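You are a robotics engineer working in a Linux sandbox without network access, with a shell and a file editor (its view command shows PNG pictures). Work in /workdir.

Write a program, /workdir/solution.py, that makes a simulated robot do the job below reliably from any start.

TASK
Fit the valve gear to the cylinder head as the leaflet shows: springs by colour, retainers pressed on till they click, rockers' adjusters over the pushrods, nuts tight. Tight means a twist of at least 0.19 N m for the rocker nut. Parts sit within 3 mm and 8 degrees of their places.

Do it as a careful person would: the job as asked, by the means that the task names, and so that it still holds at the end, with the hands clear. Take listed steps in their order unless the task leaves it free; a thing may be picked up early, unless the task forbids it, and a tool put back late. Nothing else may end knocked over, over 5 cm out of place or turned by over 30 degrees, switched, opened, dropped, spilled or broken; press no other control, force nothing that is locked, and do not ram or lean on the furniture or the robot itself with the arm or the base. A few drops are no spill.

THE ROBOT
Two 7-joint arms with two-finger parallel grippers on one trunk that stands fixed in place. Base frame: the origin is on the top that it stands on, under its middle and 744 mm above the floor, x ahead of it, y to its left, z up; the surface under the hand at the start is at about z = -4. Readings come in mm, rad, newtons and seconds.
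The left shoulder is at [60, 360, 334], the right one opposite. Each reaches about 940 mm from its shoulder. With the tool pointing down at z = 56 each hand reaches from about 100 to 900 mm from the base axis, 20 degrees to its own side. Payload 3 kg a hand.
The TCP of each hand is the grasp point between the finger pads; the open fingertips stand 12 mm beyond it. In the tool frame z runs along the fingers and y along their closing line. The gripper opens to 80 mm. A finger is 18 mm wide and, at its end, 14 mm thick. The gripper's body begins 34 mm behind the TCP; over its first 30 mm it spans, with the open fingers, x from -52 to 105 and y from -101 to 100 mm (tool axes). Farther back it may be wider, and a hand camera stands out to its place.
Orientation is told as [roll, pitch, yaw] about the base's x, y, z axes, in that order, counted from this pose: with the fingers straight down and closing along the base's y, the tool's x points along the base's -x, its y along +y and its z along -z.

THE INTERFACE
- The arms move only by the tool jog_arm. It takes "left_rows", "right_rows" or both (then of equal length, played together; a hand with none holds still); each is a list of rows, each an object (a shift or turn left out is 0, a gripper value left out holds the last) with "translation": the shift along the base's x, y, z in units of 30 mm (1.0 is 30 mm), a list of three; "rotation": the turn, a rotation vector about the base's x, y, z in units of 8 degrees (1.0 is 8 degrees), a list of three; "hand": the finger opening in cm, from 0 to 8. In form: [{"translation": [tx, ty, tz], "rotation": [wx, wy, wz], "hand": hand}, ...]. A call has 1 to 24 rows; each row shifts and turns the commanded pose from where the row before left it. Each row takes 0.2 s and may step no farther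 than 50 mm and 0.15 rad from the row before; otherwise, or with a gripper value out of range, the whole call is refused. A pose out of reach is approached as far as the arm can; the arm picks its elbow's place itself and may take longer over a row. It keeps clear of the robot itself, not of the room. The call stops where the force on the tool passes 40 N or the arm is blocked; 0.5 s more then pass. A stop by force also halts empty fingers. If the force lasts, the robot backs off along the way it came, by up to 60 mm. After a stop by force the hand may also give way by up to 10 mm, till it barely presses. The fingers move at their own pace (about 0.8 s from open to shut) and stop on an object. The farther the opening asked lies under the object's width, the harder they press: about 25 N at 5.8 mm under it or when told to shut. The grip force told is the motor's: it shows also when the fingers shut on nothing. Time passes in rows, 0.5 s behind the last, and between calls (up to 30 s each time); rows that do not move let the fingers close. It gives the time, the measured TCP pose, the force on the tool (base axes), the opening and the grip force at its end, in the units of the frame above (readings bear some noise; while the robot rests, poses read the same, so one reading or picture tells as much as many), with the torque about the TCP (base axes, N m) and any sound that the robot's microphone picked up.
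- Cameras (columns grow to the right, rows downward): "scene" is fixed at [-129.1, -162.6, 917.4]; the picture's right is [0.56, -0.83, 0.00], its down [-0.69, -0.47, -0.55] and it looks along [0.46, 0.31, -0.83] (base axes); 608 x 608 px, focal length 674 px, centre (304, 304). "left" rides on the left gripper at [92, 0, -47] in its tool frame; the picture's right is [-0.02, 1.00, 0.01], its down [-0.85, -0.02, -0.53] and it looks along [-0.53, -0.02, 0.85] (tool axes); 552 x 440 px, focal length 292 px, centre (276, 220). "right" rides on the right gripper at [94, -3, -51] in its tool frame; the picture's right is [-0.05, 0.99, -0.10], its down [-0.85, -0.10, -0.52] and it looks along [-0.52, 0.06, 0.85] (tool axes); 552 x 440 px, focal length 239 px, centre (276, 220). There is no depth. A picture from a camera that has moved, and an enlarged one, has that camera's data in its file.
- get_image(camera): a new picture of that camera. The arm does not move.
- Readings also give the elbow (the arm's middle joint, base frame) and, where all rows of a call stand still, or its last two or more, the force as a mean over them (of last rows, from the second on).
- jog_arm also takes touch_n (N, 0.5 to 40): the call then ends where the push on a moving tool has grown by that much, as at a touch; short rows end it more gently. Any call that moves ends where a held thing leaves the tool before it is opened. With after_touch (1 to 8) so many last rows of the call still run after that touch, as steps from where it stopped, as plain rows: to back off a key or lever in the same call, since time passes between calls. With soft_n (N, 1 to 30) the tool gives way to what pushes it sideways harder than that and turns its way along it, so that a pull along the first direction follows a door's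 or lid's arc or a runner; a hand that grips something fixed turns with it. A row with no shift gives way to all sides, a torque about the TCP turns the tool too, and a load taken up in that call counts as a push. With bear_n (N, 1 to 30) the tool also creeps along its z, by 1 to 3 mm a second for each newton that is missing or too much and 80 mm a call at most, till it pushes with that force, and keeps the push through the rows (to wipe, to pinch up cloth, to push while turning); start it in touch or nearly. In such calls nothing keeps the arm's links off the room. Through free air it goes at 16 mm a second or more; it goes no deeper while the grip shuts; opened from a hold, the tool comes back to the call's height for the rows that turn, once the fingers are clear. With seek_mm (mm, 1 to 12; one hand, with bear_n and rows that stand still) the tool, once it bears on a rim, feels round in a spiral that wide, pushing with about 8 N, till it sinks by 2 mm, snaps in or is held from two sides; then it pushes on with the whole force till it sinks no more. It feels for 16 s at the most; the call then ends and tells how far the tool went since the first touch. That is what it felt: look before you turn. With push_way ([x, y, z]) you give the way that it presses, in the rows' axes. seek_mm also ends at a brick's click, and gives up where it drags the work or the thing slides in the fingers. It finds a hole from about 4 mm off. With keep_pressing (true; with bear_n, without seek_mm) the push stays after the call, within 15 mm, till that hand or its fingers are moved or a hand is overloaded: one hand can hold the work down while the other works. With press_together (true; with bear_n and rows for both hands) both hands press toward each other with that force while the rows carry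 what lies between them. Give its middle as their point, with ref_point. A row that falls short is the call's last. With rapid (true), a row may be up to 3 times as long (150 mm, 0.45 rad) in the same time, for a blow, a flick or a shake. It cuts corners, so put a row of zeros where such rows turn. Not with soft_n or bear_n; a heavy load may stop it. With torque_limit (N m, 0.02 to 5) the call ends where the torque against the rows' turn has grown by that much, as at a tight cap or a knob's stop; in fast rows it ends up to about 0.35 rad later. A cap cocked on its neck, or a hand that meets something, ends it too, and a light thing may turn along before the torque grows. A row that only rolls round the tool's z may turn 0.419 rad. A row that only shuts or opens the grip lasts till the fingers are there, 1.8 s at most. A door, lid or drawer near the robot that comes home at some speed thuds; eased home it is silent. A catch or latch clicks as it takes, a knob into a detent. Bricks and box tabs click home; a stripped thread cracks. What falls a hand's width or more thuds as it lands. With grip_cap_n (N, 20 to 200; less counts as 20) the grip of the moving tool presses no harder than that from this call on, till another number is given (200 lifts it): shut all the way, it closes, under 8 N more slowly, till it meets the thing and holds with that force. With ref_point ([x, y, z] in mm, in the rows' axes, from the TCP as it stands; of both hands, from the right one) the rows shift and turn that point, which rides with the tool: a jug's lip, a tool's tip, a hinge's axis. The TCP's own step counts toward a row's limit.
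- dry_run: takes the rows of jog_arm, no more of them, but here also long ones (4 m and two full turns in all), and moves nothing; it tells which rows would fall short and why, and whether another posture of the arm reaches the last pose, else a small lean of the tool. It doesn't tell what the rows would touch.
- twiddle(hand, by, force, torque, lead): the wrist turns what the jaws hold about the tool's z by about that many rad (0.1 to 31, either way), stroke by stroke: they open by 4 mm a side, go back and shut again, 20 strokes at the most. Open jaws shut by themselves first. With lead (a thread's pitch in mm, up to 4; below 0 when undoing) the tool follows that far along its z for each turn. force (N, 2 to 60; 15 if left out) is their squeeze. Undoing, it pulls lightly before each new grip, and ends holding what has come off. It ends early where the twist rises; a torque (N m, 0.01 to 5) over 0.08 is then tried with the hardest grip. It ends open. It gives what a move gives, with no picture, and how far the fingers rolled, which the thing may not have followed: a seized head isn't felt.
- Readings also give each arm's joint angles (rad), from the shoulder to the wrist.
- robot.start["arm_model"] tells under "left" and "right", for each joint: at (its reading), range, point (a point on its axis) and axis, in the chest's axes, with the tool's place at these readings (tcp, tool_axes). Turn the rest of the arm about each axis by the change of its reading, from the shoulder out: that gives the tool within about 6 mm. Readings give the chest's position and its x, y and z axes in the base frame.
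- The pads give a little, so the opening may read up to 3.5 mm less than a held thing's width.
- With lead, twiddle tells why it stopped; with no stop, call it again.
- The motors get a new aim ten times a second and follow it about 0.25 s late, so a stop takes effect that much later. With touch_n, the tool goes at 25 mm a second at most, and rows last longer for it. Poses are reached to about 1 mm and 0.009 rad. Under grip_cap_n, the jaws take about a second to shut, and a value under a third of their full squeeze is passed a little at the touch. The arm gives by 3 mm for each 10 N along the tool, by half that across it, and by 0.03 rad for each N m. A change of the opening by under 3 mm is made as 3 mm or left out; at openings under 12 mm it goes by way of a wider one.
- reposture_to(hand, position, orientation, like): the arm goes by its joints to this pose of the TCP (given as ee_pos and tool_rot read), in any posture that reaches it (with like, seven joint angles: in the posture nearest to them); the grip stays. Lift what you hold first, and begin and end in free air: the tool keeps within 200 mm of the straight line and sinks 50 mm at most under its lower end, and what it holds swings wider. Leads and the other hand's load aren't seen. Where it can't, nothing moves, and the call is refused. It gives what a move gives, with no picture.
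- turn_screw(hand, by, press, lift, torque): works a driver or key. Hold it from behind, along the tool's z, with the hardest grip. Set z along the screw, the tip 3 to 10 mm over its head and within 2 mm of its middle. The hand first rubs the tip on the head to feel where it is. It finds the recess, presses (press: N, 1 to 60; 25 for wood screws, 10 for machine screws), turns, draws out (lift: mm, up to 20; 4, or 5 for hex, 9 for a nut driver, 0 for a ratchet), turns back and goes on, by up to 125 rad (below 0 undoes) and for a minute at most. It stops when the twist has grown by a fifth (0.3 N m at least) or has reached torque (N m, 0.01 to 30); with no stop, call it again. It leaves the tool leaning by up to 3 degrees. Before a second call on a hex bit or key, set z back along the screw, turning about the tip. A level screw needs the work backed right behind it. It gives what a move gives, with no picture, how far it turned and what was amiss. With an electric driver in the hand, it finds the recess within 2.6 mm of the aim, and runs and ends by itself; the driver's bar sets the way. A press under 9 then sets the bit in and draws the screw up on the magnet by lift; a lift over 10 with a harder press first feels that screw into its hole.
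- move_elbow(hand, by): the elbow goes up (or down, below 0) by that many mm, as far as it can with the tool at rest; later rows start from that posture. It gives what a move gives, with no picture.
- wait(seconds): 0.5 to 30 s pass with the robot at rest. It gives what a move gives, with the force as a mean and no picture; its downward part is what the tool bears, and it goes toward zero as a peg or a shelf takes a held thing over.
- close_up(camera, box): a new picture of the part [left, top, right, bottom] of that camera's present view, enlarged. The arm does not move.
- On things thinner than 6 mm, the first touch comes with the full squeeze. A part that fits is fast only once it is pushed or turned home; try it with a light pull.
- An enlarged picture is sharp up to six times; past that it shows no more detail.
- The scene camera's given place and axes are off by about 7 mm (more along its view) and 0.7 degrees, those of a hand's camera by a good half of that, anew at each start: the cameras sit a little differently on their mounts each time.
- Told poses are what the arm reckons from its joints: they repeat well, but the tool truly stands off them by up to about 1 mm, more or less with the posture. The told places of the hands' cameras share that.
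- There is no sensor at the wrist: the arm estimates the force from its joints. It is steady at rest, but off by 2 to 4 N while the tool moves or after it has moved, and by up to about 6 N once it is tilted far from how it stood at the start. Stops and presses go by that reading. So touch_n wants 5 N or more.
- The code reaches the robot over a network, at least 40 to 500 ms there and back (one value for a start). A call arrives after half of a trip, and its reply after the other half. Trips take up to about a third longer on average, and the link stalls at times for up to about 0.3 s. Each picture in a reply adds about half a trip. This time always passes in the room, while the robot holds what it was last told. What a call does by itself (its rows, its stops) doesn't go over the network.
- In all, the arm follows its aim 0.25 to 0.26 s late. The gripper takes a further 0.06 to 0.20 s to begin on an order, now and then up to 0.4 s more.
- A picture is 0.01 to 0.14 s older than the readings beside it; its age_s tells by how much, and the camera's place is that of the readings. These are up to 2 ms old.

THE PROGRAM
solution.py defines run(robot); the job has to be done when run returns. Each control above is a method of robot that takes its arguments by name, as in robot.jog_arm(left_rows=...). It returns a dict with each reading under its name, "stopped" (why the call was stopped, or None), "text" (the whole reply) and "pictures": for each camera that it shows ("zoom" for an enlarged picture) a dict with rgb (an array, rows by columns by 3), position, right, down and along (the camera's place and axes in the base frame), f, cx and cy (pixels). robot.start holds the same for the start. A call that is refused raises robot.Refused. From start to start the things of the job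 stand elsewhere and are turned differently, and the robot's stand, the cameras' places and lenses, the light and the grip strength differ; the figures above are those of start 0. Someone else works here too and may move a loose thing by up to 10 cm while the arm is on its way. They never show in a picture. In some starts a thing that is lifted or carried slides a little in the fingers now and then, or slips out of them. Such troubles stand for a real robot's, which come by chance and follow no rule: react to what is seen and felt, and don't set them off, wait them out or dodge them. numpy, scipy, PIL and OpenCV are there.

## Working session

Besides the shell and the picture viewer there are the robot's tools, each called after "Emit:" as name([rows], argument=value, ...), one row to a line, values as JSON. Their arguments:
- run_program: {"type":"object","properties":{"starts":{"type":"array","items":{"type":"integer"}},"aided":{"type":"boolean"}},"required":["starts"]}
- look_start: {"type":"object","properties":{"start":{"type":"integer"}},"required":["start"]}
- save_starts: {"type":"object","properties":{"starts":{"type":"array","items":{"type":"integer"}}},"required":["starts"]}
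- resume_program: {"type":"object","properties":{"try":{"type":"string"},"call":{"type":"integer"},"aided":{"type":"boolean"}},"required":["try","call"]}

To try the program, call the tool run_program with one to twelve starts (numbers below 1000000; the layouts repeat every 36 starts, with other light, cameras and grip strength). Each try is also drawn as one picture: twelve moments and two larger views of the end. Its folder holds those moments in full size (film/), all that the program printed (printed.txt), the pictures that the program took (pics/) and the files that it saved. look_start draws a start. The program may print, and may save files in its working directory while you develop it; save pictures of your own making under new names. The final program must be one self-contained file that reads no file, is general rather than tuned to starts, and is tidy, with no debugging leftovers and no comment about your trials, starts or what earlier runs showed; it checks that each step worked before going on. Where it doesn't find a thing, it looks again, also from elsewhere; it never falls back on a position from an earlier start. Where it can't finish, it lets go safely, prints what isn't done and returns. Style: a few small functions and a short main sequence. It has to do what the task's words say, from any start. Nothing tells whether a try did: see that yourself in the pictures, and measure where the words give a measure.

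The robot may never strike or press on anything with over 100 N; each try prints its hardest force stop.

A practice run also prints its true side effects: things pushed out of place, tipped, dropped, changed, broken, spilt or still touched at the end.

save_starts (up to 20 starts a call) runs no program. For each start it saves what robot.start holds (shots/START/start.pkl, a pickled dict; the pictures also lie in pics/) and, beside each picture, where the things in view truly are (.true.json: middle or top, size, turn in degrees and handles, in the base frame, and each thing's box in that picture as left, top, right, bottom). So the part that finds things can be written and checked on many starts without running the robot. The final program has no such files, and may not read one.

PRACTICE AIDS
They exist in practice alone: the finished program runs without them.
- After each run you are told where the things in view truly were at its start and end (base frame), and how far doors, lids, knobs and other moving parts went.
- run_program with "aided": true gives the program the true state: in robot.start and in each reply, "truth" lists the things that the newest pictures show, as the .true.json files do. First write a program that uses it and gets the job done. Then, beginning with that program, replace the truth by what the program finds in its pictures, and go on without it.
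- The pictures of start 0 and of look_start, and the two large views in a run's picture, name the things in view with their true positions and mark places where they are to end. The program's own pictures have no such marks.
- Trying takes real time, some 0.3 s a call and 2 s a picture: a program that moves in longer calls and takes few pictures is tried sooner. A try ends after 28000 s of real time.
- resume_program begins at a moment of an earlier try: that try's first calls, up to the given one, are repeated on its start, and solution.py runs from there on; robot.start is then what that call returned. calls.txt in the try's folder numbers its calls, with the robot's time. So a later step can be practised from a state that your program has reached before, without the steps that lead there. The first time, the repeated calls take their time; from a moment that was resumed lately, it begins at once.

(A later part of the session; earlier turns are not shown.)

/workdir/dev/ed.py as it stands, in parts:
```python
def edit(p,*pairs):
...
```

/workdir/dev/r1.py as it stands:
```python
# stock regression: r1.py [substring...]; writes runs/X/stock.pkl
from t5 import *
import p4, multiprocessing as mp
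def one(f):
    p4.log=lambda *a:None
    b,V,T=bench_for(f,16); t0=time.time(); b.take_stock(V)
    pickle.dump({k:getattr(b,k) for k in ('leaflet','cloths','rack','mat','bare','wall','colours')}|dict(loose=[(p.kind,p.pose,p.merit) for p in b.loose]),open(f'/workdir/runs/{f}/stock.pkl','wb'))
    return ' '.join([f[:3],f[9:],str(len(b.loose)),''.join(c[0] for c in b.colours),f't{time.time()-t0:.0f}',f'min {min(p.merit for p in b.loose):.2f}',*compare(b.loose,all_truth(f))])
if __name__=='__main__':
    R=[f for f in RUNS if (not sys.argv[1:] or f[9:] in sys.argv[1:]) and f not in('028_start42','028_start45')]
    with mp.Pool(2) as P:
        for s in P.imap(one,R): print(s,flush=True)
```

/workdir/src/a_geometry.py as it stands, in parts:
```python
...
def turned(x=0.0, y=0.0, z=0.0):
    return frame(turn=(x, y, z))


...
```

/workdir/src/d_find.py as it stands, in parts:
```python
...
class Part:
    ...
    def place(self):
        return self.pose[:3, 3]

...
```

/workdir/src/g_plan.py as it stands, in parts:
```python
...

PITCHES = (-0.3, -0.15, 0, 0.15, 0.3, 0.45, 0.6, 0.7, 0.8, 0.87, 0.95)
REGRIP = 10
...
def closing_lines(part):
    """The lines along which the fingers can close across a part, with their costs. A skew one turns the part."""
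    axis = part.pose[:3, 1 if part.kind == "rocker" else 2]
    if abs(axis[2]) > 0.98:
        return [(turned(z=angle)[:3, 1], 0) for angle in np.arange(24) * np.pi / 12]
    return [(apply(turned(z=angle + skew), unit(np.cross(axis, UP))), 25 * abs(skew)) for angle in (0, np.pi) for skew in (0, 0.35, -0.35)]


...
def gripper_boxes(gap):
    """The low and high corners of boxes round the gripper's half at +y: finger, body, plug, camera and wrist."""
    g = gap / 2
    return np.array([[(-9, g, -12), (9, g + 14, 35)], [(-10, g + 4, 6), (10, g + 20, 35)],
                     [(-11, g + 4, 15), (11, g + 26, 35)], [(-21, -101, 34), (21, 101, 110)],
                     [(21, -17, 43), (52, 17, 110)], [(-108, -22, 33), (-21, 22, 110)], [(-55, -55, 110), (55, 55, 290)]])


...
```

```bash
cd /workdir && cat dev/g1.py dev/g2.py dev/ed.py dev/mk.py
```

```text
from t5 import *
import p4, multiprocessing as mp
p4.log=lambda *a:0
def rest(b,arm,seat):
    pl=plan_drop(b,resting_hands(b,arm,seat),arm.gap); g=chosen(pl)[1]; k=seat.kind
    q=Part(k,g@arm.held.pose); up=frame(q.place)@squared(q,UP); up=shifted(z=b.board-apply(up,b.shapes[k].corners)[:,2].min())@up
    b.loose.append(Part(k,up,.7)); seat.rests.append(q.place); return f'REST {q.place.round()} {q.lean:.2f} c {pl[0]:.1f}'
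def take(b,seat,parts):
    pl=plan_pick(b,seat,parts); arm,goal,gap,grip=chosen(pl); p=grip.part; b.swaps+=arm is not b.active; b.active=arm; q=best_posture(b,arm,goal,b.obstacles(p))[1]
    b.loose.remove(p); arm.held=grip.held; arm.reply=dict(arm.reply,**{arm.side+'_finger_gap':grip.width-1})
    return arm,pl[0]-min(seat.costs.values(),default=0),f'{seat} {arm.side[0]} {p.place.round()} lean {p.lean:.2f} tilt {np.arccos(min(1,goal[2,2])):.2f} q3 {q[2]:.1f} gap {gap:.0f} gc {grip.cost:.1f} held {grip.held.place.round(1)} {grip.held.lean:.2f} c {pl[0]:.1f}'
def sim(b,out):
    rests=b.swaps=0
    for step in STEPS:
      seats=[Seat(b.colours[st] if step=='spring' else step,st) for st in range(4)]
      for seat,part in list(hemmed_in(b,seats)):
        arm,c,s=take(b,seat,[part]); out.append(f'EARLY before {step}: {s} {rest(b,arm,seat)}')
      for seat in seats:
        rate_seat(b,seat); ok=False
        for it in range(6):
            t0=time.time()
            try:
                arm,c,s=take(b,seat,b.loose)
                if fitting_cost(arm,seat,arm.held)<handover_cost(seat):
                    pl=plan_drop(b,fitting_hands(b,arm,seat,arm.held),arm.gap)
                    if c>25 or pl[0]>14 or V: out.append(f'{s} FIT {pl[0]:.1f} t{time.time()-t0:.1f}')
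                    if pl[0]<np.inf: ok=True; break
                r=rest(b,arm,seat); rests+=1
                if V or it>1 or c>38 or time.time()-t0>12: out.append(f'{s} {r} t{time.time()-t0:.1f}')
            except Trouble as e: break
        if not ok: out.append(f'{seat} TROUBLE {np.array(list(seat.costs.values()))} {[np.r_[p.place.round(),p.lean] for p in b.loose if p.kind==seat.kind]} t{time.time()-t0:.1f}')
        b.record(b.fitted+[seat])
    return f'rests {rests} swaps {b.swaps}'
def stocked(f):
    b,_,T=bench_for(f,0); d=pickle.load(open(f"runs/{f}/stock.pkl","rb")); vars(b).update(d); b.loose=[Part(*p) for p in d['loose']]; b.active=b.arms[0]; return b
def one(f):
    out=[]; t0=time.time(); s=sim(stocked(f),out); return '\n   '.join([f'{f} L{int(f[9:])%36} {s} t{time.time()-t0:.0f}']+out)
V='-v' in sys.argv
if __name__=='__main__':
    A=[a for a in sys.argv[1:] if a!='-v']; R={int(f[9:])%36:f for f in RUNS if (not A or str(int(f[9:])%36) in A)}
    with mp.Pool(2) as P:
        for s in P.imap(one,[R[k] for k in sorted(R)]): print(s,flush=True)
# g2.py layout step station [x y] : why no way
from g1 import *
def clouds(b,target):
    d=dict(FEET=p4.FEET,leaflet=b.leaflet,rack=b.rack,wall=b.wall,head=apply(b.head,b.body.points))
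    d.update({f'{p.kind}{p.place[:2].round()}':b.points(p) for p in b.loose if p is not target})
    if target and b.points(target)[:,2].min()<b.board-5: d['mat']=b.mat-1.5*UP
    return d
def why(b,arm,goal,gap,target):
    lane,hover,near=route(b,arm,goal); C=clouds(b,target)
    poses=[goal]+[blend(near,hover,s) for s in (.2,.45,.7,1)]+[blend(hover,lane,.5),lane]
    r=min([(hand_distances(p,gap,c).min(initial=30),k,i) for k,c in C.items() for i,p in enumerate(poses) if len(c)]+[(clearance(b,goal,gap,np.zeros((0,3))),'floor',0)])
    path,swings=[lane,hover,near,goal],np.array([0,.7,-.7,1.4,-1.4]); steps,misses=[arm.postures(path[0],swings)],[]
    for pose in paced(path,40):
        q,m=arm.chain.reach(steps[-1],pose); steps.append(q); misses.append(m)
    Q=np.vstack(steps); other=[o for o in b.arms if o is not arm][0]; B=arm.chain.balls(Q)
    S=np.array([300*np.minimum(Q-arm.chain.low,arm.chain.high-Q).min(1),norm(B[:,:3,None]-B[:,None,7:],axis=3).min((1,2))-127,norm(B[:,3:,None]-other.chain.balls(other.at_rest)[0],axis=3).min((1,2))-148,OB.query(B[:,3:9],distance_upper_bound=120)[0].min(1)-58,B[...,2].min(1)-b.board-60]).reshape(5,-1,5).min(1)
    S=np.vstack([S,np.where(np.max(misses,0)<1,99,-99)]); k=S.min(0).argmax()
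    return min(r[0]-1,(S.min(0)[k]-3)/3),f'{arm.side} z {goal[:3,2]} y {goal[:3,1]} gap {gap:.0f} room {r[0]:.1f} {r[1]} at {r[2]} | swing {swings[k]} {"joint self other obst floor miss".split()[S[:,k].argmin()]} {S[:,k].min():.0f}'
np.set_printoptions(precision=2,suppress=True,linewidth=200)
R={int(f[9:])%36:f for f in RUNS}
for spec in sys.argv[1:]:
    L,step,st,*xy=spec.split(','); b=stocked(R[int(L)]); st=int(st)-1
    done=list(itertools.takewhile(lambda s:s!=(step,st),itertools.product(STEPS,range(4))))
    mk=lambda s,n:Seat(b.colours[n] if s=='spring' else s,n)
    b.record([mk(*d) for d in done]); seat=mk(step,st)
    T=min(b.loose,key=lambda p:norm(p.place[:2]-np.float64(xy))) if xy else None
    b.loose=[p for p in b.loose if p is T or (p.kind.split()[-1] not in [d[0] for d in done] and p.kind!=seat.kind)]; OB=b.obstacles(T)
    print('==',spec,R[int(L)],'head',b.head[:3,3],round(yaw_of(b.head),2),'s',round(b.scale,2),'board',round(b.board),T and T.place,'seat',b.seated(seat).place,[round(a.radius(b.seated(seat).pose)) for a in b.arms])
    if T: O=[(a,h,g) for c,a,h,g,_ in pick_options(b,seat,[T]) if c<np.inf and g-_.width<7]
    else: O=[(a,h,32) for arm in b.arms for c,a,h in fitting_hands(b,arm,seat,Part(seat.kind,shifted(z=-12-HOLD[seat.kind]))) if c<np.inf]
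    print(len(O),'options',*[s for _,s in sorted((why(b,*o,T) for o in O),key=lambda w:-w[0])[:5]],sep='\n  ')
def edit(p,*pairs):
    p='/workdir/src/'+p.split('/')[-1]; s=open(p).read()
    for a,b in pairs:
        if isinstance(a,tuple):
            i=s.index(a[0]); j=s.index(a[1],i) if a[1] else len(s); s=s[:i]+b+s[j:]
        else:
            assert a in s,a
            s=s.replace(a,b)
    open(p,'w').write(s)
# mk.py [RUN STATE [only-expression]] -> dev solution.py
import sys,glob,zlib,base64,pickle
s=''.join(open(f).read() for f in sorted(glob.glob('/workdir/src/*.py')))+open('/workdir/dev/wrap.py').read()
a=sys.argv[1:]
if a and a[0]!='-':
    b=open(f'/workdir/runs/{a[0]}/state_{a[1]}.pkl','rb').read(); print('call',pickle.loads(b)['call'])
    s+=f'_STATE = {base64.b64encode(zlib.compress(b))!r}\n'
if len(a)>2: s+=f'_ONLY = lambda b, seat: {a[2]}\n'
open('/workdir/solution.py','w').write(s)
import re,ast,builtins
src=''.join(open(f).read() for f in sorted(glob.glob('/workdir/src/*.py')))
have=set(re.findall(r'def (\w+)',src))|{n.attr for n in ast.walk(ast.parse(src)) if isinstance(n,ast.Attribute) and isinstance(n.ctx,ast.Store)}|{'KEEP_OUT','PARKED'}
for o,at in set(re.findall(r'\b(bench|arm|seat|part|grip|view|self|held|active|seen)\.(\w+)',src)):
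    if at not in have: print('LINT attr',o,at)
T=ast.parse(src); names=set(dir(builtins))|{'log','trouble'}
for n in ast.walk(T):
    if isinstance(n,ast.Name) and isinstance(n.ctx,ast.Store): names.add(n.id)
    if isinstance(n,(ast.FunctionDef,ast.ClassDef)): names.add(n.name)
    if isinstance(n,ast.arg): names.add(n.arg)
    if isinstance(n,ast.alias): names.add(n.asname or n.name)
for n in {n.id for n in ast.walk(T) if isinstance(n,ast.Name)}-names: print('LINT name',n)
import symtable
top=symtable.symtable(src,'s','exec'); G={x.get_name() for x in top.get_symbols() if x.is_assigned() or x.is_imported()}|set(dir(builtins))|{'log','trouble'}
def walk(t):
    for x in t.get_symbols():
        if x.is_global() and x.get_name() not in G: print('LINT global',t.get_name(),x.get_name())
    for c in t.get_children(): walk(c)
walk(top)
```

```bash
cd /workdir && cat src/e_arm.py
```

```text
# ---------------------------------------------------------------- the arms

class Trouble(Exception):
    """A step did not work."""


class Chain:
    """An arm's joints. The methods take many postures at once."""

    def __init__(self, start, side):
        model, chest = start["arm_model"][side], np.array(start["chest axes"])
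        self.points, self.axes = model["point"] @ chest + start["chest position"], model["axis"] @ chest
        self.at, self.tool = model["at"], hand_pose(start, side)
        self.low, self.high = np.transpose(model["range"])

    def forward(self, postures):
        """The hand's poses, and a point on each joint's axis and its direction."""
        links = np.tile(np.eye(4), (len(postures), 7, 1, 1))
        turns = (postures - self.at)[..., None] * self.axes
        links[..., :3, :3] = Rotation.from_rotvec(turns.reshape(-1, 3)).as_matrix().reshape(-1, 7, 3, 3)
        links[..., :3, 3] = self.points - (links[..., :3, :3] @ self.points[..., None])[..., 0]
        for n in range(1, 7):
            links[:, n] = links[:, n - 1] @ links[:, n]
        points, axes = ((links[..., :3, :3] @ v[..., None])[..., 0] for v in (self.points, self.axes))
        return links[:, 6] @ self.tool, points + links[..., :3, 3], axes

    def reach(self, postures, goal, steps=3, free=1):
        """The postures after the least motion that takes the hand to the goal, and by how many mm they miss it."""
        for _ in range(steps):
            hands, points, axes = self.forward(postures)
            turn = Rotation.from_matrix(goal[:3, :3] @ hands[:, :3, :3].swapaxes(1, 2)).as_rotvec()
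            error = np.c_[goal[:3, 3] - hands[:, :3, 3], 300 * turn]
            slopes = np.concatenate([np.cross(axes, hands[:, None, :3, 3] - points), 300 * axes], 2) * free
            change = (slopes @ np.linalg.solve(slopes.swapaxes(1, 2) @ slopes + 30 * np.eye(6), error[..., None]))[..., 0]
            postures = postures + change / np.maximum(2 * abs(change).max(1, keepdims=True), 1)
        return postures, norm(error, axis=1)

    def balls(self, postures):
        """The middles of balls, 55 mm in radius, in the shoulder (3), elbow (2), forearm (2) and wrist (5)."""
        hands, points, axes = self.forward(postures)
        shoulder, elbow, wrist = points[:, 1], points[:, 3], points[:, 5]
        return np.stack([shoulder + aside * axes[:, 1] for aside in (-65, 0, 65)]
                        + [elbow + aside * axes[:, 3] for aside in (-60, 60)]
                        + [wrist + share * (elbow - wrist) - aside * axes[:, 5]
                           for share, aside in ((0.6, 0), (0.3, 55), (0, 78), (0, 0))]
                        + [(hands @ (0, 0, z, 1))[:, :3] for z in (150, 200, 250)], 1)


class Arm:
    KEEP_OUT = 320

    def __init__(self, robot, side):
        self.robot, self.side, self.reply = robot, side, robot.start
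        self.sign = 1 if side == "left" else -1
        self.shoulder = np.array([60.0, 360.0 * self.sign])
        self.aim, self.chain = self.pose, Chain(robot.start, side)
        self.parked = frame((290, 710 * self.sign, 300), 0.2 * self.sign * UP)
        self.at_rest = self.postures(self.parked, [-1.15])
        self.mount, self.gain, self.held = np.eye(4), np.float32(1), None
        self.sure, self.clicked, self.failures = False, False, []

    @property
    def pose(self):
        return hand_pose(self.reply, self.side)

    @property
    def gap(self):
        return self.reply[self.side + "_finger_gap"]

    @property
    def joints(self):
        return np.array(self.reply[self.side + "_joint angles"])

    def radius(self, pose):
        return norm(pose[:2, 3] - self.shoulder)

    def easy_yaw(self, place):
        """The yaw that leaves the wrist in the middle of its range."""
        x, y = place[:2] - self.shoulder
        return np.arctan2(y, x) - self.sign * np.pi / 4

    def wrist(self, pose):
        return (yaw_of(pose) - self.easy_yaw(pose[:3, 3]) + np.pi) % (2 * np.pi) - np.pi

    def strain(self, pose):
        """A cost that grows toward the ends of the reach and near poses that have failed."""
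        radius = self.radius(pose @ shifted(z=180))
        spare = np.array([radius - 205 - 0.45 * min(pose[2, 3], 150), 790 - radius, 360 + self.sign * pose[1, 3],
                          60 * (2.75 - abs(self.wrist(pose)))])
        failed = sum(weight / (1 + norm(turn_between(pose, other)) / 0.1 + distance(pose, other) / 4)
                     for other, weight in self.failures if distance(pose, other) < 25)
        return (30 / spare).sum() + failed if spare.min() > 0 else np.inf

    def pushed_out(self, pose, radius=KEEP_OUT):
        return frame([*(pose[:2, 3] - self.shoulder) * max(radius / self.radius(pose) - 1, 0), 0]) @ pose

    def way(self, start, goal):
        """Poses from start to goal that go round the arm's own foot and keep the wrist in range."""
        ends = np.array([[*p[:3, 3], self.wrist(p), *turn_between(turned(z=yaw_of(p)), p)] for p in (start, goal)])
        radius = min(self.KEEP_OUT, self.radius(start), self.radius(goal))
        poses = []
        for state in np.linspace(*ends, 7)[1:]:
            place = self.pushed_out(frame(state[:3]), radius)[:3, 3]
            poses.append(frame(place, state[4:]) @ turned(z=state[3] + self.easy_yaw(place)))
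        return poses

    def postures(self, pose, swings):
        """The arm's postures for an upright hand, with the upper arm rolled by each of the swings."""
        azimuth = self.sign * self.easy_yaw(pose[:3, 3]) + np.pi / 4
        seeds = [(-azimuth - swing, -0.3, swing, 2.5, swing / 2, 0.9, self.sign * self.wrist(pose) - np.pi / 4) for swing in swings]
        return self.chain.reach(np.array(seeds), pose, 10, np.arange(7)[:, None] != 2)[0]

    def rows(self, poses):
        return {self.side + "_rows": [
            {"translation": ((b[:3, 3] - a[:3, 3]) / 30).tolist(), "rotation": (np.degrees(turn_between(a, b)) / 8).tolist()}
            for a, b in zip([self.aim] + poses, poses)]}

    def can_follow(self, poses):
        return "short" not in self.robot.dry_run(**self.rows(poses))["text"]

    def jog(self, poses, **how):
        self.note(self.robot.jog_arm(**self.rows(poses), **how), poses[-1])

    def note(self, reply, aim):
        """Keeps the reckoned aim of the motors near to what the arm reads."""
        self.reply = reply
        arrived = not reply["stopped"] and distance(aim, self.pose) < 3
        self.aim = blend(aim, self.pose, 0.4) if arrived else self.pose
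        self.clicked |= any(sound in reply.get("heard", "") for sound in ("snap", "click"))
        if self.gap < 4:
            self.held = None

    def follow(self, poses, step=36.0, **how):
        """Moves through the poses. Tells whether it got to the end or was stopped."""
        poses = paced([self.aim] + poses, step)
        for first in range(0, len(poses), 24):
            chunk = poses[first:first + 24]
            self.jog(chunk, **how)
            if self.reply["stopped"]:
                return False
            if distance(chunk[-1], self.pose) > (5 if "short" in self.reply["text"] else 13):
                raise Trouble(f"the {self.side} arm fell short")
        return True

    def go(self, *poses, step=36.0, **how):
        if not self.follow(list(poses), step, **how):
            raise Trouble(self.reply["stopped"])

    def travel(self, goal, *beyond):
        self.go(*self.way(self.aim, goal), *beyond)

    def feel(self, goal, step=5.0, force=9):
        """A slow straight move that ends at a touch. Tells whether it got to the goal."""
        return self.follow([goal], step, touch_n=force)

    def lower(self, height, slack):
        """Creeps down to a height; a touch that comes early is tried once more. Tells whether it got there."""
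        for _ in range(2):
            if self.feel(shifted(z=height - self.aim[2, 3]) @ self.aim, 1.4, 6):
                return True
            if self.aim[2, 3] < height + slack:
                break
        return False

    def rise(self, by):
        if by > 0:
            self.go(shifted(z=by) @ self.aim, step=10)

    def seek(self):
        """Feels round for the way in, then eases off."""
        self.jog([self.aim] * 4, bear_n=9, seek_mm=3)
        self.jog([shifted(z=2) @ self.aim])
        self.aim = self.pose

    def grind(self, top, twist):
        """Presses the fingertips on a face at this pose and turns them. Tells whether the twist was reached."""
        pressed, reached = shifted(z=-8.7) @ top, False
        self.go(shifted(z=2.5) @ top)
        self.jog(paced([self.aim, pressed], 0.9))
        if not self.reply["stopped"]:
            self.jog([self.aim @ turned(z=-0.04 * n) for n in range(1, 10)], torque_limit=twist)
            reached = "torque" in (self.reply["stopped"] or "")
        self.jog(paced([self.aim, shifted(z=5 if self.reply["stopped"] else 11) @ self.aim], 4))
        self.aim = self.pose
        return reached

    def roll(self, angle):
        self.jog([self.aim @ turned(z=a) for a in np.linspace(0, angle, int(abs(angle) / 0.38) + 2)[1:]])

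    def twiddle(self, by, lead):
        """Turns a nut between the fingers. Tells whether it has run home."""
        reply = self.robot.twiddle(hand=self.side, by=float(by), lead=float(lead), torque=0.12)
        self.note(reply, hand_pose(reply, self.side))
        return "twist" in (reply["stopped"] or "")

    def open(self, gap):
        """Moves the fingers. Tells whether that went without a stop."""
        self.held = None
        self.note(self.robot.jog_arm(**{self.side + "_rows": [{"hand": float(np.clip(gap, 0, 80)) / 10}]}), self.aim)
        return not self.reply["stopped"]

    def adopt(self, posture, slack=0.25):
        """Swings the elbow into a posture, bit by bit, so that the hand stays where it is."""
        start, aim, step = self.joints, self.aim, 0.4 if self.aim[2, 3] < 280 else 0.8
        if abs(posture - start).max() > slack:
            for like in np.linspace(start, posture, int(abs(posture - start).max() / step) + 2)[1:]:
                self.note(self.robot.reposture_to(
                    hand=self.side, position=aim[:3, 3].tolist(), like=like.tolist(),
                    orientation=Rotation.from_matrix(aim[:3, :3]).as_euler("xyz").tolist()), aim)

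    def relax(self):
        self.adopt(self.postures(self.aim, [0])[0], 0.9)

    def park(self):
        """Gets out of the other arm's way, with the bulge of the shoulder turned aside."""
        if distance(self.parked, self.pose) > 20:
            self.relax()
            self.travel(self.parked)
        self.adopt(self.at_rest[0], 0.5)

    def picture(self):
        return View(self.robot.get_image(camera=self.side)["pictures"][self.side], self.pose, self.gap)
```

```bash
cd /workdir && cat src/h_work.py; cat dev/wrap.py
```

```text
# ---------------------------------------------------------------- taking parts and setting them down

def withdraw(bench, arm, rise=50):
    """Takes the hand back up to the lane."""
    lane, hover, near = route(bench, arm, arm.aim, rise)
    if distance(arm.aim, lane) > 3 or norm(turn_between(arm.aim, lane)) > 0.05:
        arm.jog(paced([arm.aim, near], 10))
        arm.go(hover, lane)


def approach(bench, arm, goal, target=None):
    """Brings the hand high above the goal, in a posture from which it can get there."""
    lane, hover, near = route(bench, arm, goal)
    arm.failures.append((goal, 8))
    bench.use(arm)
    arm.travel(lane)
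    arm.adopt(best_posture(bench, arm, goal, bench.obstacles(target))[1])
    if not arm.can_follow([hover, near, goal]):
        arm.failures.append((goal, 30))
        raise Trouble("the place was out of reach")
    arm.go(hover)


def sighted(bench, part, *views):
    return fit_part(part.kind, bench.shapes, part.pose, views, sway=0.12 * (part.kind == "rocker" or part.lean > 0.1))


def disown(bench, part, view):
    bench.loose.remove(part)
    bench.find_parts([view])
    if bench.is_vacant(part.pose):
        bench.mistaken.append(part)
    raise Trouble("the part was not where it had been seen")


def adapted(bench, grip):
    """The grip, shifted to where its part has been seen last."""
    def change(other):
        return distance(grip.held.pose, other.held.pose) + 30 * norm(turn_between(grip.hand, other.hand))

    best = min(grips(bench, grip.part), key=lambda other: change(other) + 0.2 * other.cost)
    if change(best) > 9 or abs(best.held.lean - grip.held.lean) > 0.4:
        raise Trouble("the part lies otherwise than planned")
    return best


def home_in(bench, arm, grip):
    """Checks from high above and from close by how the part lies. Gives the grip that suits it."""
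    part, above = grip.part, bench.look(arm)
    seen = sighted(bench, part, above)
    log('recheck', part.kind, part.place, seen.place, round(seen.lean, 2), round(seen.merit, 2))  # dev
    if seen.merit < 0.3 or norm((seen.place - part.place)[:2]) > 6:
        disown(bench, part, above)
    if part.kind == "rocker" or part.lean > 0.1:
        views = [above] + part.views
        seen = settle(sighted(bench, part, *views), bench.shapes, views)
        log('settled', seen.place, round(seen.lean, 2), round(seen.merit, 2))  # dev
        part.pose, part.views = seen.pose, seen.views
    arm.go(shifted(z=32) @ adapted(bench, grip).hand, step=20, touch_n=12)
    near = bench.look(arm)
    seen = sighted(bench, part, above, near)
    check = sighted(bench, seen, near)
    log('near', seen.place, round(seen.lean, 2), round(seen.merit, 2), round(check.merit, 2), 'q', arm.joints)  # dev
    if check.views and check.merit < 0.22:
        disown(bench, part, near)
    if seen.views:
        bench.ground(seen)
    log('grounded', seen.place)  # dev
    part.pose = seen.pose
    return adapted(bench, grip)


def seize(bench, arm, grip):
    """Goes down on the part, shuts the fingers and lifts it."""
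    arm.feel(shifted(z=5) @ grip.hand, 3, 7)
    if not arm.lower(grip.hand[2, 3], 2):
        if distance(arm.pose, grip.hand) > 3.5:
            raise Trouble("the fingers met something")
        arm.rise(0.8)
    opening = arm.gap
    if not arm.open(0):
        arm.rise(1.5)
        arm.open(0)
    bench.loose = [part for part in bench.loose if part is not grip.part]
    log('gap', arm.gap, round(grip.span, 1), round(grip.width, 1), arm.pose[:3, 3] - grip.hand[:3, 3])  # dev
    if not max(grip.span - 12, 5) < arm.gap < grip.width + 3:
        arm.open(opening)
        raise Trouble("the grip missed")
    arm.held = Part(grip.part.kind, frame(apply(inv(arm.pose), grip.hand[:3, 3]) * (1, 0, 1)) @ grip.held.pose)
    arm.sure = abs(arm.gap + 1 - grip.span) < 3
    withdraw(bench, arm, 32)
    sight_held(bench, arm)


def search(bench, kind=None):
    """Looks for a part that has gone astray: first under the hand, then all over the bench."""
    if bench.lacks_part:
        bench.find_parts([bench.look(bench.active)])
    if bench.lacks_part:
        bench.survey()
    if kind and not any(part.kind == kind for part in bench.loose):
        bench.mistaken = []
        bench.survey()


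def pick(bench, seat, parts):
    plan = plan_pick(bench, seat, parts)
    if plan[0] == np.inf:
        bench.counted = np.inf
    arm, goal, gap, grip = chosen(plan)
    log('PICK', seat, arm.side, grip.part.place, 'lean', round(grip.part.lean, 2), 'hand z', goal[:3, 2], 'gap', round(gap), 'held', grip.held.place, round(grip.held.lean, 2))  # dev
    arm.open(gap)
    approach(bench, arm, goal, grip.part)
    grip = home_in(bench, arm, grip)
    arm.go(shifted(z=24) @ grip.hand, step=8)
    seize(bench, arm, grip)
    arm.failures.pop()


def sight_held(bench, arm):
    """Updates how the part lies in the fingers. Gives the view, with the part among its screens."""
    if not arm.held:
        raise Trouble("the part slipped out of the fingers")
    view, shape, axes = bench.look(arm), bench.shapes[arm.held.kind], abs(arm.held.pose[:3, :3].T)
    spread, fits = np.r_[axes @ (1.5, 0.2, 3), axes @ (0.005, 0.08, 0.005)], []
    for slip, tilt in itertools.product((0, 4), (0, 0.3, -0.3, 0.6, -0.6)):
        start = view.hand @ frame(-(6 + slip) * UP, (0, tilt, 0)) @ shifted(z=6) @ arm.held.pose
        pose, support = fit(shape, start, [view], spread, [10, 7, 5, 4, 3, 2])
        fits.append((pose, support - 0.15 * abs(tilt)))
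    pose, support = max(fits, key=lambda f: f[1])
    if support > 0.25:
        arm.held.pose = inv(view.hand) @ pose
    arm.sure &= support > 0.3
    log('held', (inv(view.hand) @ pose)[:3, 3], (inv(view.hand) @ pose)[:3, 2], np.array([fits[0][1], support]))  # dev
    return view.but(screens=view.screens + [(shape, pose)])


def check_spot(bench, arm, place):
    spot, view = drum(*place[:2], 14, bench.board, bench.board), sight_held(bench, arm)
    log('spot', colour_share("mat", spot, [view]), view.shows(spot).mean())  # dev
    if view.shows(spot).mean() > 0.4 and colour_share("mat", spot, [view]) < 0.3:
        bench.bare = bench.bare[norm(bench.bare - spot.mean(0), axis=1) > 25]
        raise Trouble("the spot on the mat was not free")


def set_down(bench, arm, seat):
    """Stands the held part on a free spot of the mat and looks at how it has come to rest."""
    _, goal = chosen(plan_drop(bench, resting_hands(bench, arm, seat), arm.gap))
    lane, hover, near = route(bench, arm, goal, 15)
    part = Part(seat.kind, goal @ arm.held.pose)
    log('SET DOWN', seat, part.place, round(part.lean, 2))  # dev
    approach(bench, arm, goal)
    check_spot(bench, arm, part.place)
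    arm.go(near, step=20, touch_n=12)
    arm.feel(shifted(z=-4) @ goal, 2, 5)
    arm.failures.pop()
    seat.rests.append(part.place)
    arm.open(arm.gap + 10)
    arm.go(arm.aim @ shifted(z=14), shifted(z=25) @ arm.aim @ shifted(z=22), step=5)
    views = [bench.look(arm)]
    arm.go(hover)
    views.append(bench.look(arm))
    upright = frame(part.place) @ squared(part, UP)
    upright = shifted(z=bench.board - apply(upright, bench.shapes[seat.kind].corners)[:, 2].min()) @ upright
    part = settle(fit_part(seat.kind, bench.shapes, upright, views), bench.shapes, views)
    log('rests', part.place, round(part.lean, 2), round(part.merit, 2))  # dev
    if part.merit > 0.35:
        bench.ground(part)
        bench.loose.append(part)
    else:
        bench.find_parts(views[1:])
    arm.go(lane)


# ---------------------------------------------------------------- fitting

def aligned(bench, arm, seat):
    """The hand's pose that has the part in its seat, by one picture of both the part and the head."""
    if not bench.track_head(sight_held(bench, arm)):
        bench.counted = np.inf
        raise Trouble("the head was not where it had been seen")
    if arm.held.lean > 0.27:
        raise Trouble("the part has tilted in the fingers")
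    yaw = 0 if seat.step == "rocker" else yaw_of(inv(bench.head) @ arm.pose @ arm.held.pose)
    return bench.seated(seat).pose @ turned(z=yaw) @ inv(arm.held.pose)


def thread_on(bench, arm, seat):
    """One try at lowering the held part onto its seat. Tells whether it got there, or was lost on the way."""
    goal, entry, slack = aligned(bench, arm, seat), seat.entry * bench.scale, seat.slack * bench.scale
    arm.go(shifted(z=entry + 4) @ goal, step=4)
    arm.lower(goal[2, 3] - 1.5, slack + 1.5)
    log('short', arm.pose[:3, 3] - goal[:3, 3])  # dev
    if arm.held and arm.pose[2, 3] - goal[2, 3] > slack:
        arm.seek()
        arm.lower(goal[2, 3] - 1.5, slack + 1.5)
        log('sought', arm.pose[:3, 3] - goal[:3, 3])  # dev
    if arm.held:
        sight_held(bench, arm)
        log('miss', apply(arm.pose, arm.held.place) - bench.seated(seat).place, 'q', arm.joints)  # dev
        if not bench.is_home(seat, arm.pose @ arm.held.pose):
            arm.go(shifted(z=entry + 9) @ goal, step=6)
            return False
    return True


def insert(bench, arm, seat):
    """Puts the held part on its seat and lets it go."""
    arm.sure = arm.clicked = False
    _, goal = chosen(plan_drop(bench, fitting_hands(bench, arm, seat, arm.held), arm.gap))
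    log('INSERT', seat, arm.side, goal[:3, 3])  # dev
    approach(bench, arm, goal)
    goal, seat.yaw = aligned(bench, arm, seat), yaw_of(goal)
    arm.go(shifted(z=seat.entry * bench.scale + 9) @ goal, step=20, touch_n=12)
    if not any(thread_on(bench, arm, seat) for _ in range(3)):
        raise Trouble("the part would not go on")
    arm.failures.pop()
    if seat.step == "nut" and arm.held:
        run_down(bench, arm, seat)
    elif arm.held:
        arm.open(arm.gap + 8)
    arm.rise(22)


def over_seat(bench, seat, height):
    """The upright hand with its fingertips this high above the seated part's middle."""
    return frame(bench.seated(seat).place + (height + 12) * UP, seat.yaw * UP)


def is_seen_home(bench, arm, seat):
    seated, shape = bench.seated(seat), bench.shapes["rod top" if seat.step == "pushrod" else seat.kind]
    above = over_seat(bench, seat, (82 - seat.place[2]) * bench.scale + 14)
    arm.rise(above[2, 3] - arm.aim[2, 3])
    arm.travel(above)
    view = bench.look(arm)
    pose, support = max((fit(shape, shifted(z=z) @ seated.pose, [view], [1, 1, 1, 0.03, 0.03, 0.02], [6, 4, 3, 2, 2])
                         for z in np.arange(0, seat.slack, 3)), key=lambda f: f[1])
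    log('confirm', seat, pose[:3, 3] - seated.place, pose[:3, 2], round(support, 2))  # dev
    return support > 0.5 and bench.is_home(seat, pose)


def touch_top(bench, arm, seat, start=9):
    """Sets the fingertips on the part, either side of its hole. Gives its height above its seat."""
    top, gap = bench.shapes[seat.kind].solids[0][:, 2].max(), 0 if seat.step == "pushrod" else 13
    above = over_seat(bench, seat, top + start)
    arm.rise(above[2, 3] - arm.aim[2, 3])
    if abs(arm.gap - gap) > 2:
        arm.open(gap)
    arm.travel(above)
    arm.lower(above[2, 3] - start - 6, 10)
    log('top', arm.pose[:3, 3] - over_seat(bench, seat, top)[:3, 3])  # dev
    return arm.pose[2, 3] - above[2, 3] + start


def check_by_touch(bench, arm, seat):
    """Feels whether the part is down on its seat. One that has stuck higher up is taken off again."""
    height = touch_top(bench, arm, seat, seat.entry * bench.scale + 9)
    if height < -4:
        seat.yaw = None
        raise Trouble("the part was not on its seat")
    if height > seat.slack * bench.scale + 1:
        part = Part(seat.kind, shifted(z=height - 2.5) @ bench.seated(seat).pose)
        grip = Grip(bench, part, over_seat(bench, seat, HOLD[seat.kind] * bench.scale + height - 2.5), 0)
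        arm.rise(8)
        arm.open(grip.width + 10)
        seize(bench, arm, grip)
        raise Trouble("the part had stuck above its seat")


def click_home(bench, arm, seat):
    """Presses the retainer down with the fingertips, slowly and harder each time, till it clicks."""
    for force in (27, 32, 35):
        if not arm.clicked:
            arm.feel(shifted(z=-18) @ arm.aim, 1, force)
            log('pressed', arm.pose[2, 3] - over_seat(bench, seat, 4.5 * bench.scale)[2, 3], arm.clicked)  # dev
    if not arm.clicked and abs(touch_top(bench, arm, seat)) > 1:
        raise Trouble("the retainer did not click")


def run_down(bench, arm, seat):
    """Spins the nut down its thread, stroke by stroke, till it stops."""
    start = over_seat(bench, seat, 1.5)
    stroke = max(free_stroke(bench, arm, start), 0.6)
    if not arm.held or arm.held.lean > 0.06 or abs(arm.held.place[0]) > 2:
        arm.open(25 * bench.scale + 12)
    for _ in range(int(48 / stroke)):
        if not arm.held:
            arm.roll(arm.wrist(start) - arm.wrist(arm.aim))
            arm.go(start, step=5, touch_n=12)
        arm.held = None
        seat.snug = arm.twiddle(stroke, 1.2 * bench.scale)
        if seat.snug:
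            return


def tighten(bench, arm, seat):
    """The pads slip on the nut's side before it is tight, so the fingertips finish it, pressed on its top."""
    if not seat.snug:
        run_down(bench, arm, seat)
    seat.snug, reached = False, 0
    nut_yaw(bench, arm, seat)  # dev
    if abs(touch_top(bench, arm, seat)) < 2.5:
        top = frame((*bench.seated(seat).place[:2], arm.pose[2, 3]), seat.yaw * UP)
        for twist in (0.3, 0.28, 0.26, 0.25, 0.24, 0.23, 0.22, 0.21, 0.2):
            reached += arm.grind(top, twist)
            log('twist', twist, reached)  # dev
            nut_yaw(bench, arm, seat)  # dev
            if reached == 3:
                return
    raise Trouble("the nut did not come tight")


def secure(bench, arm, seat):
    """Checks that the part is on its seat, and fastens it if it needs that."""
    if not is_seen_home(bench, arm, seat) or seat.step == "retainer":
        check_by_touch(bench, arm, seat)
    if seat.step == "retainer":
        click_home(bench, arm, seat)
    if seat.step == "nut":
        tighten(bench, arm, seat)
    bench.record(bench.fitted + [seat])


# ---------------------------------------------------------------- the job

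def advance(bench, seat):
    """Takes the next step toward filling the seat. Tells whether it is filled."""
    arm = bench.active
    if not arm.held and seat.yaw is not None:
        secure(bench, arm, seat)
        return True
    seat.yaw = None
    withdraw(bench, arm)
    if not arm.held:
        search(bench, seat.kind)
        rate_seat(bench, seat)
        pick(bench, seat, bench.loose)
    elif arm.held.kind != seat.kind:
        set_down(bench, arm, Seat(arm.held.kind, 0))
    elif arm.sure and fitting_cost(arm, seat, arm.held) < handover_cost(seat) + 3:
        insert(bench, arm, seat)
    else:
        set_down(bench, arm, seat)
    return False


def make_way(bench, seats):
    """Moves a part that the gear on these seats would hem in. Tells whether none is left."""
    withdraw(bench, bench.active)
    if bench.active.held:
        set_down(bench, bench.active, Seat(bench.active.held.kind, 0))
    search(bench)
    for seat, part in hemmed_in(bench, seats):
        pick(bench, seat, [part])
        return False
    return True


def persist(action, tries, bench, subject):
    """Repeats an action till it is done. Tells whether it got so far."""
    for arm in bench.arms:
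        arm.failures = arm.failures[-8:]
    for _ in range(tries):
        try:
            if action(bench, subject):
                return True
        except (Trouble, bench.active.robot.Refused) as trouble:
            print(f"Trying again, as {trouble}.")
    return False


def fill(bench, seat):
    if not persist(advance, 32, bench, seat):
        raise Trouble(f"{seat} could not be fitted")


def prepare(bench):
    for arm in bench.arms:
        raised = shifted(z=max(330 - arm.aim[2, 3], 0)) @ arm.aim
        arm.go(raised, shifted(x=min(450 - raised[0, 3], 0)) @ raised)
    for _ in range(3):
        try:
            return bench.measure()
        except Trouble as trouble:
            print(f"Looking again, as {trouble}.")
    raise Trouble("the bench could not be made out")


def stand_clear(bench):
    arm = bench.active
    if bench.shapes:
        withdraw(bench, arm)
    if arm.held:
        set_down(bench, arm, Seat(arm.held.kind, 0))
    arm.park()


def run(robot):
    bench = Bench(robot)
    try:
        prepare(bench)
        for step in STEPS:
            seats = [Seat(colour if step == "spring" else step, n) for n, colour in enumerate(bench.colours)]
            persist(make_way, 8, bench, seats)
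            for seat in seats:
                fill(bench, seat)
    except (Trouble, robot.Refused) as trouble:
        left = list(itertools.product(STEPS, range(1, 5)))[len(bench.fitted):]
        print(f"Stopped, as {trouble}. Not done:", ", ".join(f"{step} {n}" for step, n in left))
    try:
        stand_clear(bench)
    except (Trouble, robot.Refused) as trouble:
        print(f"The hand could not be parked: {trouble}")


# ======== dev recorder (not part of the final program)
import pickle as _pk, time as _tm, traceback as _tb, builtins as _bi
_real_run = run
_LOG = None
def log(*a):
    if _LOG: _bi.print(*a, file=_LOG, flush=True)
class _Rec:
    def __init__(s, robot):
        s._r = robot; s.start = robot.start; s.Refused = robot.Refused; s.n = 0
        s.f = open('replies.pkl', 'wb'); s.save('start', {}, robot.start)
    def save(s, name, k, o):
        d = dict(o); d['pictures'] = {c: {a: b for a, b in p.items() if a != 'rgb'} for c, p in (o.get('pictures') or {}).items()}
        _pk.dump((s.n, name, k, d), s.f); s.f.flush()
    def __getattr__(s, name):
        def call(**k):
            try:
                o = getattr(s._r, name)(**k)
            except s._r.Refused as e:
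                s.n += 1; s.save(name, k, {'refused': str(e)}); log(f'  #{s.n} {name} REFUSED {e}'); raise
            s.n += 1; s.save(name, k, o)
            h = k.get('hand') or k.get('camera') or ('left' if 'left_rows' in k else 'right')
            extra = [l[:150] for l in o['text'].split('\n') if not l.startswith(('left_', 'right_', 'chest', 'time_s', 'left joints', 'right joints'))]
            kk = {a: b for a, b in k.items() if not a.endswith('_rows') and a not in ('hand', 'camera')}
            if h + '_ee_pos' in o and name != 'get_image':
                log(f"  #{s.n} {name[:3]} {h[0]} t={o['time_s']} {kk or ''} {o[h+'_ee_pos']} {o[h+'_tool_rot']} F{o[h+'_wrist_force']} Tz{o[h+'_torque'][2]} g{o[h+'_finger_gap']}/{o[h+'_grasp_force']}", *extra)
            else:
                log(f'  #{s.n} {name} {h[0]}', *(extra if name == 'dry_run' else []))
            if h + '_ee_pos' in o: s.last = o
            if name == 'get_image' and o.get('truth') and _KIND and h != 'scene' and s.last[h + '_finger_gap'] > 3:
                T = [t for t in o['truth'] if _NAMES.get(t['name']) == _KIND[-1]]
                T = sorted(T, key=lambda t: norm(np.subtract(t['centre'], s.last[h + '_ee_pos'])[:2]))[:1]
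                log('     TRUE', *[(t['centre'], t['yaw'], t['tilt']) for t in T])
            return o
        return call
def run(robot):
    global _LOG
    _LOG = open('log.txt', 'w'); np.set_printoptions(precision=2, suppress=True, linewidth=200)
    globals()['print'] = lambda *a: (log('PRINT', *a), a[0].startswith('Stopped') and _bi.print(a[0]) if isinstance(a[0], str) else 0)
    try:
        _real_run(_Rec(robot))
    except Exception:
        log(_tb.format_exc()); _bi.print('CRASH', _tb.format_exc().split('\n')[-2])
    log('cpu', _tm.process_time())

_KIND = []
_NAMES = {'red valve spring':'red spring','blue valve spring':'blue spring','spring retainer':'retainer','rocker nut':'nut','pushrod':'pushrod','rocker arm':'rocker'}
_fill, _prepare = fill, prepare
def fill(b, seat):
    if any((f.step, f.station) == (seat.step, seat.station) for f in b.fitted): return
    skip = '_ONLY' in globals() and not _ONLY(b, seat)
    if skip and _KIND: return
    _KIND.append(seat.kind); n = b.arms[0].robot.n
    log('=====', seat, 'call', n, 't', b.active.reply['time_s'])
    d = {k: getattr(b, k) for k in ('head', 'scale', 'leaflet', 'cloths', 'rack', 'mat', 'bare', 'wall', 'colours', 'counted')}
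    d.update(loose=[(p.kind, p.pose, p.merit) for p in b.loose], fitted=[(f.kind, f.step, f.station) for f in b.fitted], active=b.arms.index(b.active), call=n, **{a.side: (a.mount, a.gain) for a in b.arms})
    _pk.dump(d, open(f'state_{seat.step}{seat.station + 1}.pkl', 'wb'))
    if len(_KIND) == 1: _pk.dump(d, open('cal.pkl', 'wb'))
    if not skip: _fill(b, seat)
def prepare(b):
    if '_STATE' not in globals(): return _prepare(b)
    import base64, zlib
    d = _pk.loads(zlib.decompress(base64.b64decode(_STATE))); vars(b).update(d)
    b.loose = [Part(*p) for p in d['loose']]; b.active = b.arms[d['active']]; b.shapes = part_shapes(b.scale); b.record([Seat(f[0], f[2]) for f in d['fitted']])
    for a in b.arms: a.mount, a.gain = d[a.side]
_stand_clear = stand_clear
def stand_clear(b):
    _stand_clear(b)
    r = b.arms[0].robot; c = r.start['pictures'].get('scene') or r.get_image(camera='scene')['pictures']['scene']
    for name, P in (('leaflet', b.leaflet[b.leaflet[:, 2] < 240]), ('end', apply(b.head, b.body.corners))):
        if (name == 'end') == bool(b.fitted) and len(P):
            q = (P - c['position']) @ np.c_[c['right'], c['down'], c['along']]; px = np.clip(q[:, :2] / q[:, 2:] * c['f'] + (c['cx'], c['cy']), 0, 607)
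            cv2.imwrite(name + '.png', r.close_up(camera='scene', box=[*px.min(0).astype(int).tolist(), *px.max(0).astype(int).tolist()])['pictures']['zoom']['rgb'][..., ::-1])
def nut_yaw(b, arm, seat):
    r = arm.robot
    if not r.start.get('truth'): return
    c = r.start['pictures'].get('scene') or r.get_image(camera='scene')['pictures']['scene']; P = b.seated(seat).place
    o = r.close_up(camera=arm.side, box=[100, 200, 450, 439])
    log('NUT', *[(t['centre'][2], t['yaw']) for t in o.get('truth') or [] if t['name'] == 'rocker nut' and norm(np.subtract(t['centre'], P)[:2]) < 9])
```

```bash
cd /workdir && export OMP_NUM_THREADS=1 OPENBLAS_NUM_THREADS=1; python3 dev/g2.py 10,retainer,2,173,390 10,retainer,2,177,300; grep -n "def in_work_area" -A8 src/*.py
```

```text
== 10,retainer,2,173,390 028_start46 head [262.7   85.15  56.08] -1.54 s 1.04 board 8 [173.39 389.76  11.44] seat [228.42 111.21  96.29] [300, 500]
74
  options
  left z [0.74 0.2  0.64] y [-0.26  0.97  0.  ] gap 32 room 1.0 FEET at 0 | swing -1.4 self 29
  left z [0.7  0.41 0.58] y [-0.5   0.87  0.  ] gap 32 room 0.1 floor at 0 | swing -1.4 self 41
  left z [0.64 0.   0.76] y [0. 1. 0.] gap 32 room 0.0 FEET at 0 | swing 1.4 obst 2
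  left z [0.64 0.   0.76] y [0. 1. 0.] gap 32 room 0.0 FEET at 0 | swing 1.4 obst 1
  left z [0.72 0.   0.7 ] y [0. 1. 0.] gap 32 room 0.0 FEET at 0 | swing 1.4 obst 18
== 10,retainer,2,177,300 028_start46 head [262.7   85.15  56.08] -1.54 s 1.04 board 8 [177.41 300.33  12.52] seat [228.42 111.21  96.29] [300, 500]
519
  options
  left z [ 0.62 -0.36  0.7 ] y [0.5  0.87 0.  ] gap 32 room 0.9 head at 0 | swing -1.4 self 25
  left z [ 0.62 -0.36  0.7 ] y [0.5  0.87 0.  ] gap 32 room 0.2 head at 0 | swing -1.4 self 26
  left z [0.56 0.   0.83] y [0. 1. 0.] gap 32 room 0.0 FEET at 0 | swing 1.4 joint 10
  left z [0.56 0.   0.83] y [0. 1. 0.] gap 32 room 0.0 FEET at 0 | swing 1.4 joint 9
  left z [0.64 0.   0.76] y [0. 1. 0.] gap 32 room 0.0 FEET at 0 | swing 1.4 obst 13
src/d_find.py:76:def in_work_area(place):
src/d_find.py-77-    from_foot = np.abs(place[:2]) - (60, 357)
src/d_find.py-78-    on_robot = norm(from_foot) < 110 or abs(from_foot).max() < 95 or norm(place[:2]) < 85
src/d_find.py-79-    return 30 < place[0] < 700 and abs(place[1]) < 740 and not on_robot
src/d_find.py-80-
src/d_find.py-81-
src/d_find.py-82-def colour_share(kind, points, views):
src/d_find.py-83-    """How much of what the views show at these points has the kind's colour."""
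src/d_find.py-84-    shares = [likeness(view.colours(view.pixels(points)), kind)[view.shows(points)] for view in views]
```

```bash
cd /workdir && export OMP_NUM_THREADS=1 OPENBLAS_NUM_THREADS=1; cd dev; python3 - <<'E'
from ed import edit
edit('d_find.py',("abs(from_foot).max() < 95","(abs(from_foot) < (102, 95)).all()"))
edit('g_plan.py',("0.8, 0.87, 0.95)","0.8, 0.86, 0.91, 0.95)"),
("""[(-108, -22, 33), (-21, 22, 110)], [(-55, -55, 110), (55, 55, 290)]])""","""[(-108, -22, 33), (-21, 22, 110)],
                     [(-55, -39, 110), (55, 39, 290)], [(-39, -55, 110), (39, 55, 290)]])"""),
("""        return [(turned(z=angle)[:3, 1], 0) for angle in np.arange(24) * np.pi / 12]""",
"""        from_foot = np.arctan2(part.place[1] - np.copysign(354, part.place[1]), part.place[0] - 60)
        return [(turned(z=from_foot + angle)[:3, 1], 0) for angle in np.arange(24) * np.pi / 12]"""))
E
cd ..; python3 dev/mk.py; python3 dev/g2.py 10,retainer,2,173,390 10,retainer,2,177,300; head -c 600 dev/t5.py
```

```text
LINT name nut_yaw
LINT global tighten nut_yaw
== 10,retainer,2,173,390 028_start46 head [262.7   85.15  56.08] -1.54 s 1.04 board 8 [173.39 389.76  11.44] seat [228.42 111.21  96.29] [300, 500]
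92
  options
  left z [0.75 0.24 0.61] y [-0.3   0.95  0.  ] gap 32 room 2.9 floor at 0 | swing -1.4 self 38
  left z [0.67 0.42 0.61] y [-0.54  0.84  0.  ] gap 32 room 2.7 FEET at 0 | swing -0.7 joint 37
  left z [0.75 0.24 0.61] y [-0.3   0.95  0.  ] gap 32 room 0.2 floor at 0 | swing -1.4 self 39
  left z [0.67 0.42 0.61] y [-0.54  0.84  0.  ] gap 32 room 0.2 floor at 0 | swing -0.7 joint 39
  left z [0.78 0.24 0.58] y [-0.3   0.95  0.  ] gap 32 room 0.1 floor at 0 | swing -1.4 self 41
== 10,retainer,2,177,300 028_start46 head [262.7   85.15  56.08] -1.54 s 1.04 board 8 [177.41 300.33  12.52] seat [228.42 111.21  96.29] [300, 500]
577
  options
  left z [0.71 0.26 0.65] y [-0.35  0.94  0.  ] gap 32 room 2.1 FEET at 0 | swing 1.4 obst 20
  left z [0.67 0.25 0.7 ] y [-0.35  0.94  0.  ] gap 32 room 2.0 FEET at 0 | swing 1.4 obst 20
  left z [0.74 0.28 0.61] y [-0.35  0.94  0.  ] gap 32 room 2.0 FEET at 0 | swing 0.0 joint 28
  left z [0.71 0.26 0.65] y [-0.35  0.94  0.  ] gap 32 room 1.7 head at 0 | swing 1.4 obst 20
  left z [0.67 0.25 0.7 ] y [-0.35  0.94  0.  ] gap 32 room 1.5 head at 0 | swing 1.4 obst 20
from p4 import *
from scipy.stats import theilslopes
RUNS=[f.split('/')[-2] for f in sorted(glob.glob('/workdir/runs/0[23]*/cal.pkl')) if f.split('/')[-2][:3] in('025','027','028','029','030')]
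def all_truth(f):
    T=[];k=0
    for n,name,kw,o in records(f):
        k+=name=='get_image'
        if k>24: break
        for t in o.get('truth') or []:
            if not any(t['name']==u['name'] and norm(np.subtract(t['centre'],u['centre']))<8 for u in T): T.append(t)
    return T
def compare(L,T):
    used=[];out=[]
    for t in T:
        if t['name'] in NAMES:
            m=[p for p in L if p.k
```

```bash
cd /workdir && export OMP_NUM_THREADS=1 OPENBLAS_NUM_THREADS=1; cp -r src dev/src_bak4; (nice -n 15 python3 dev/r1.py > dev/r1.out 2>&1; nice -n 15 python3 dev/g1.py > dev/g1.out 2>&1) > /dev/null 2>&1 &
sleep 2
```

```text
(no output)
```

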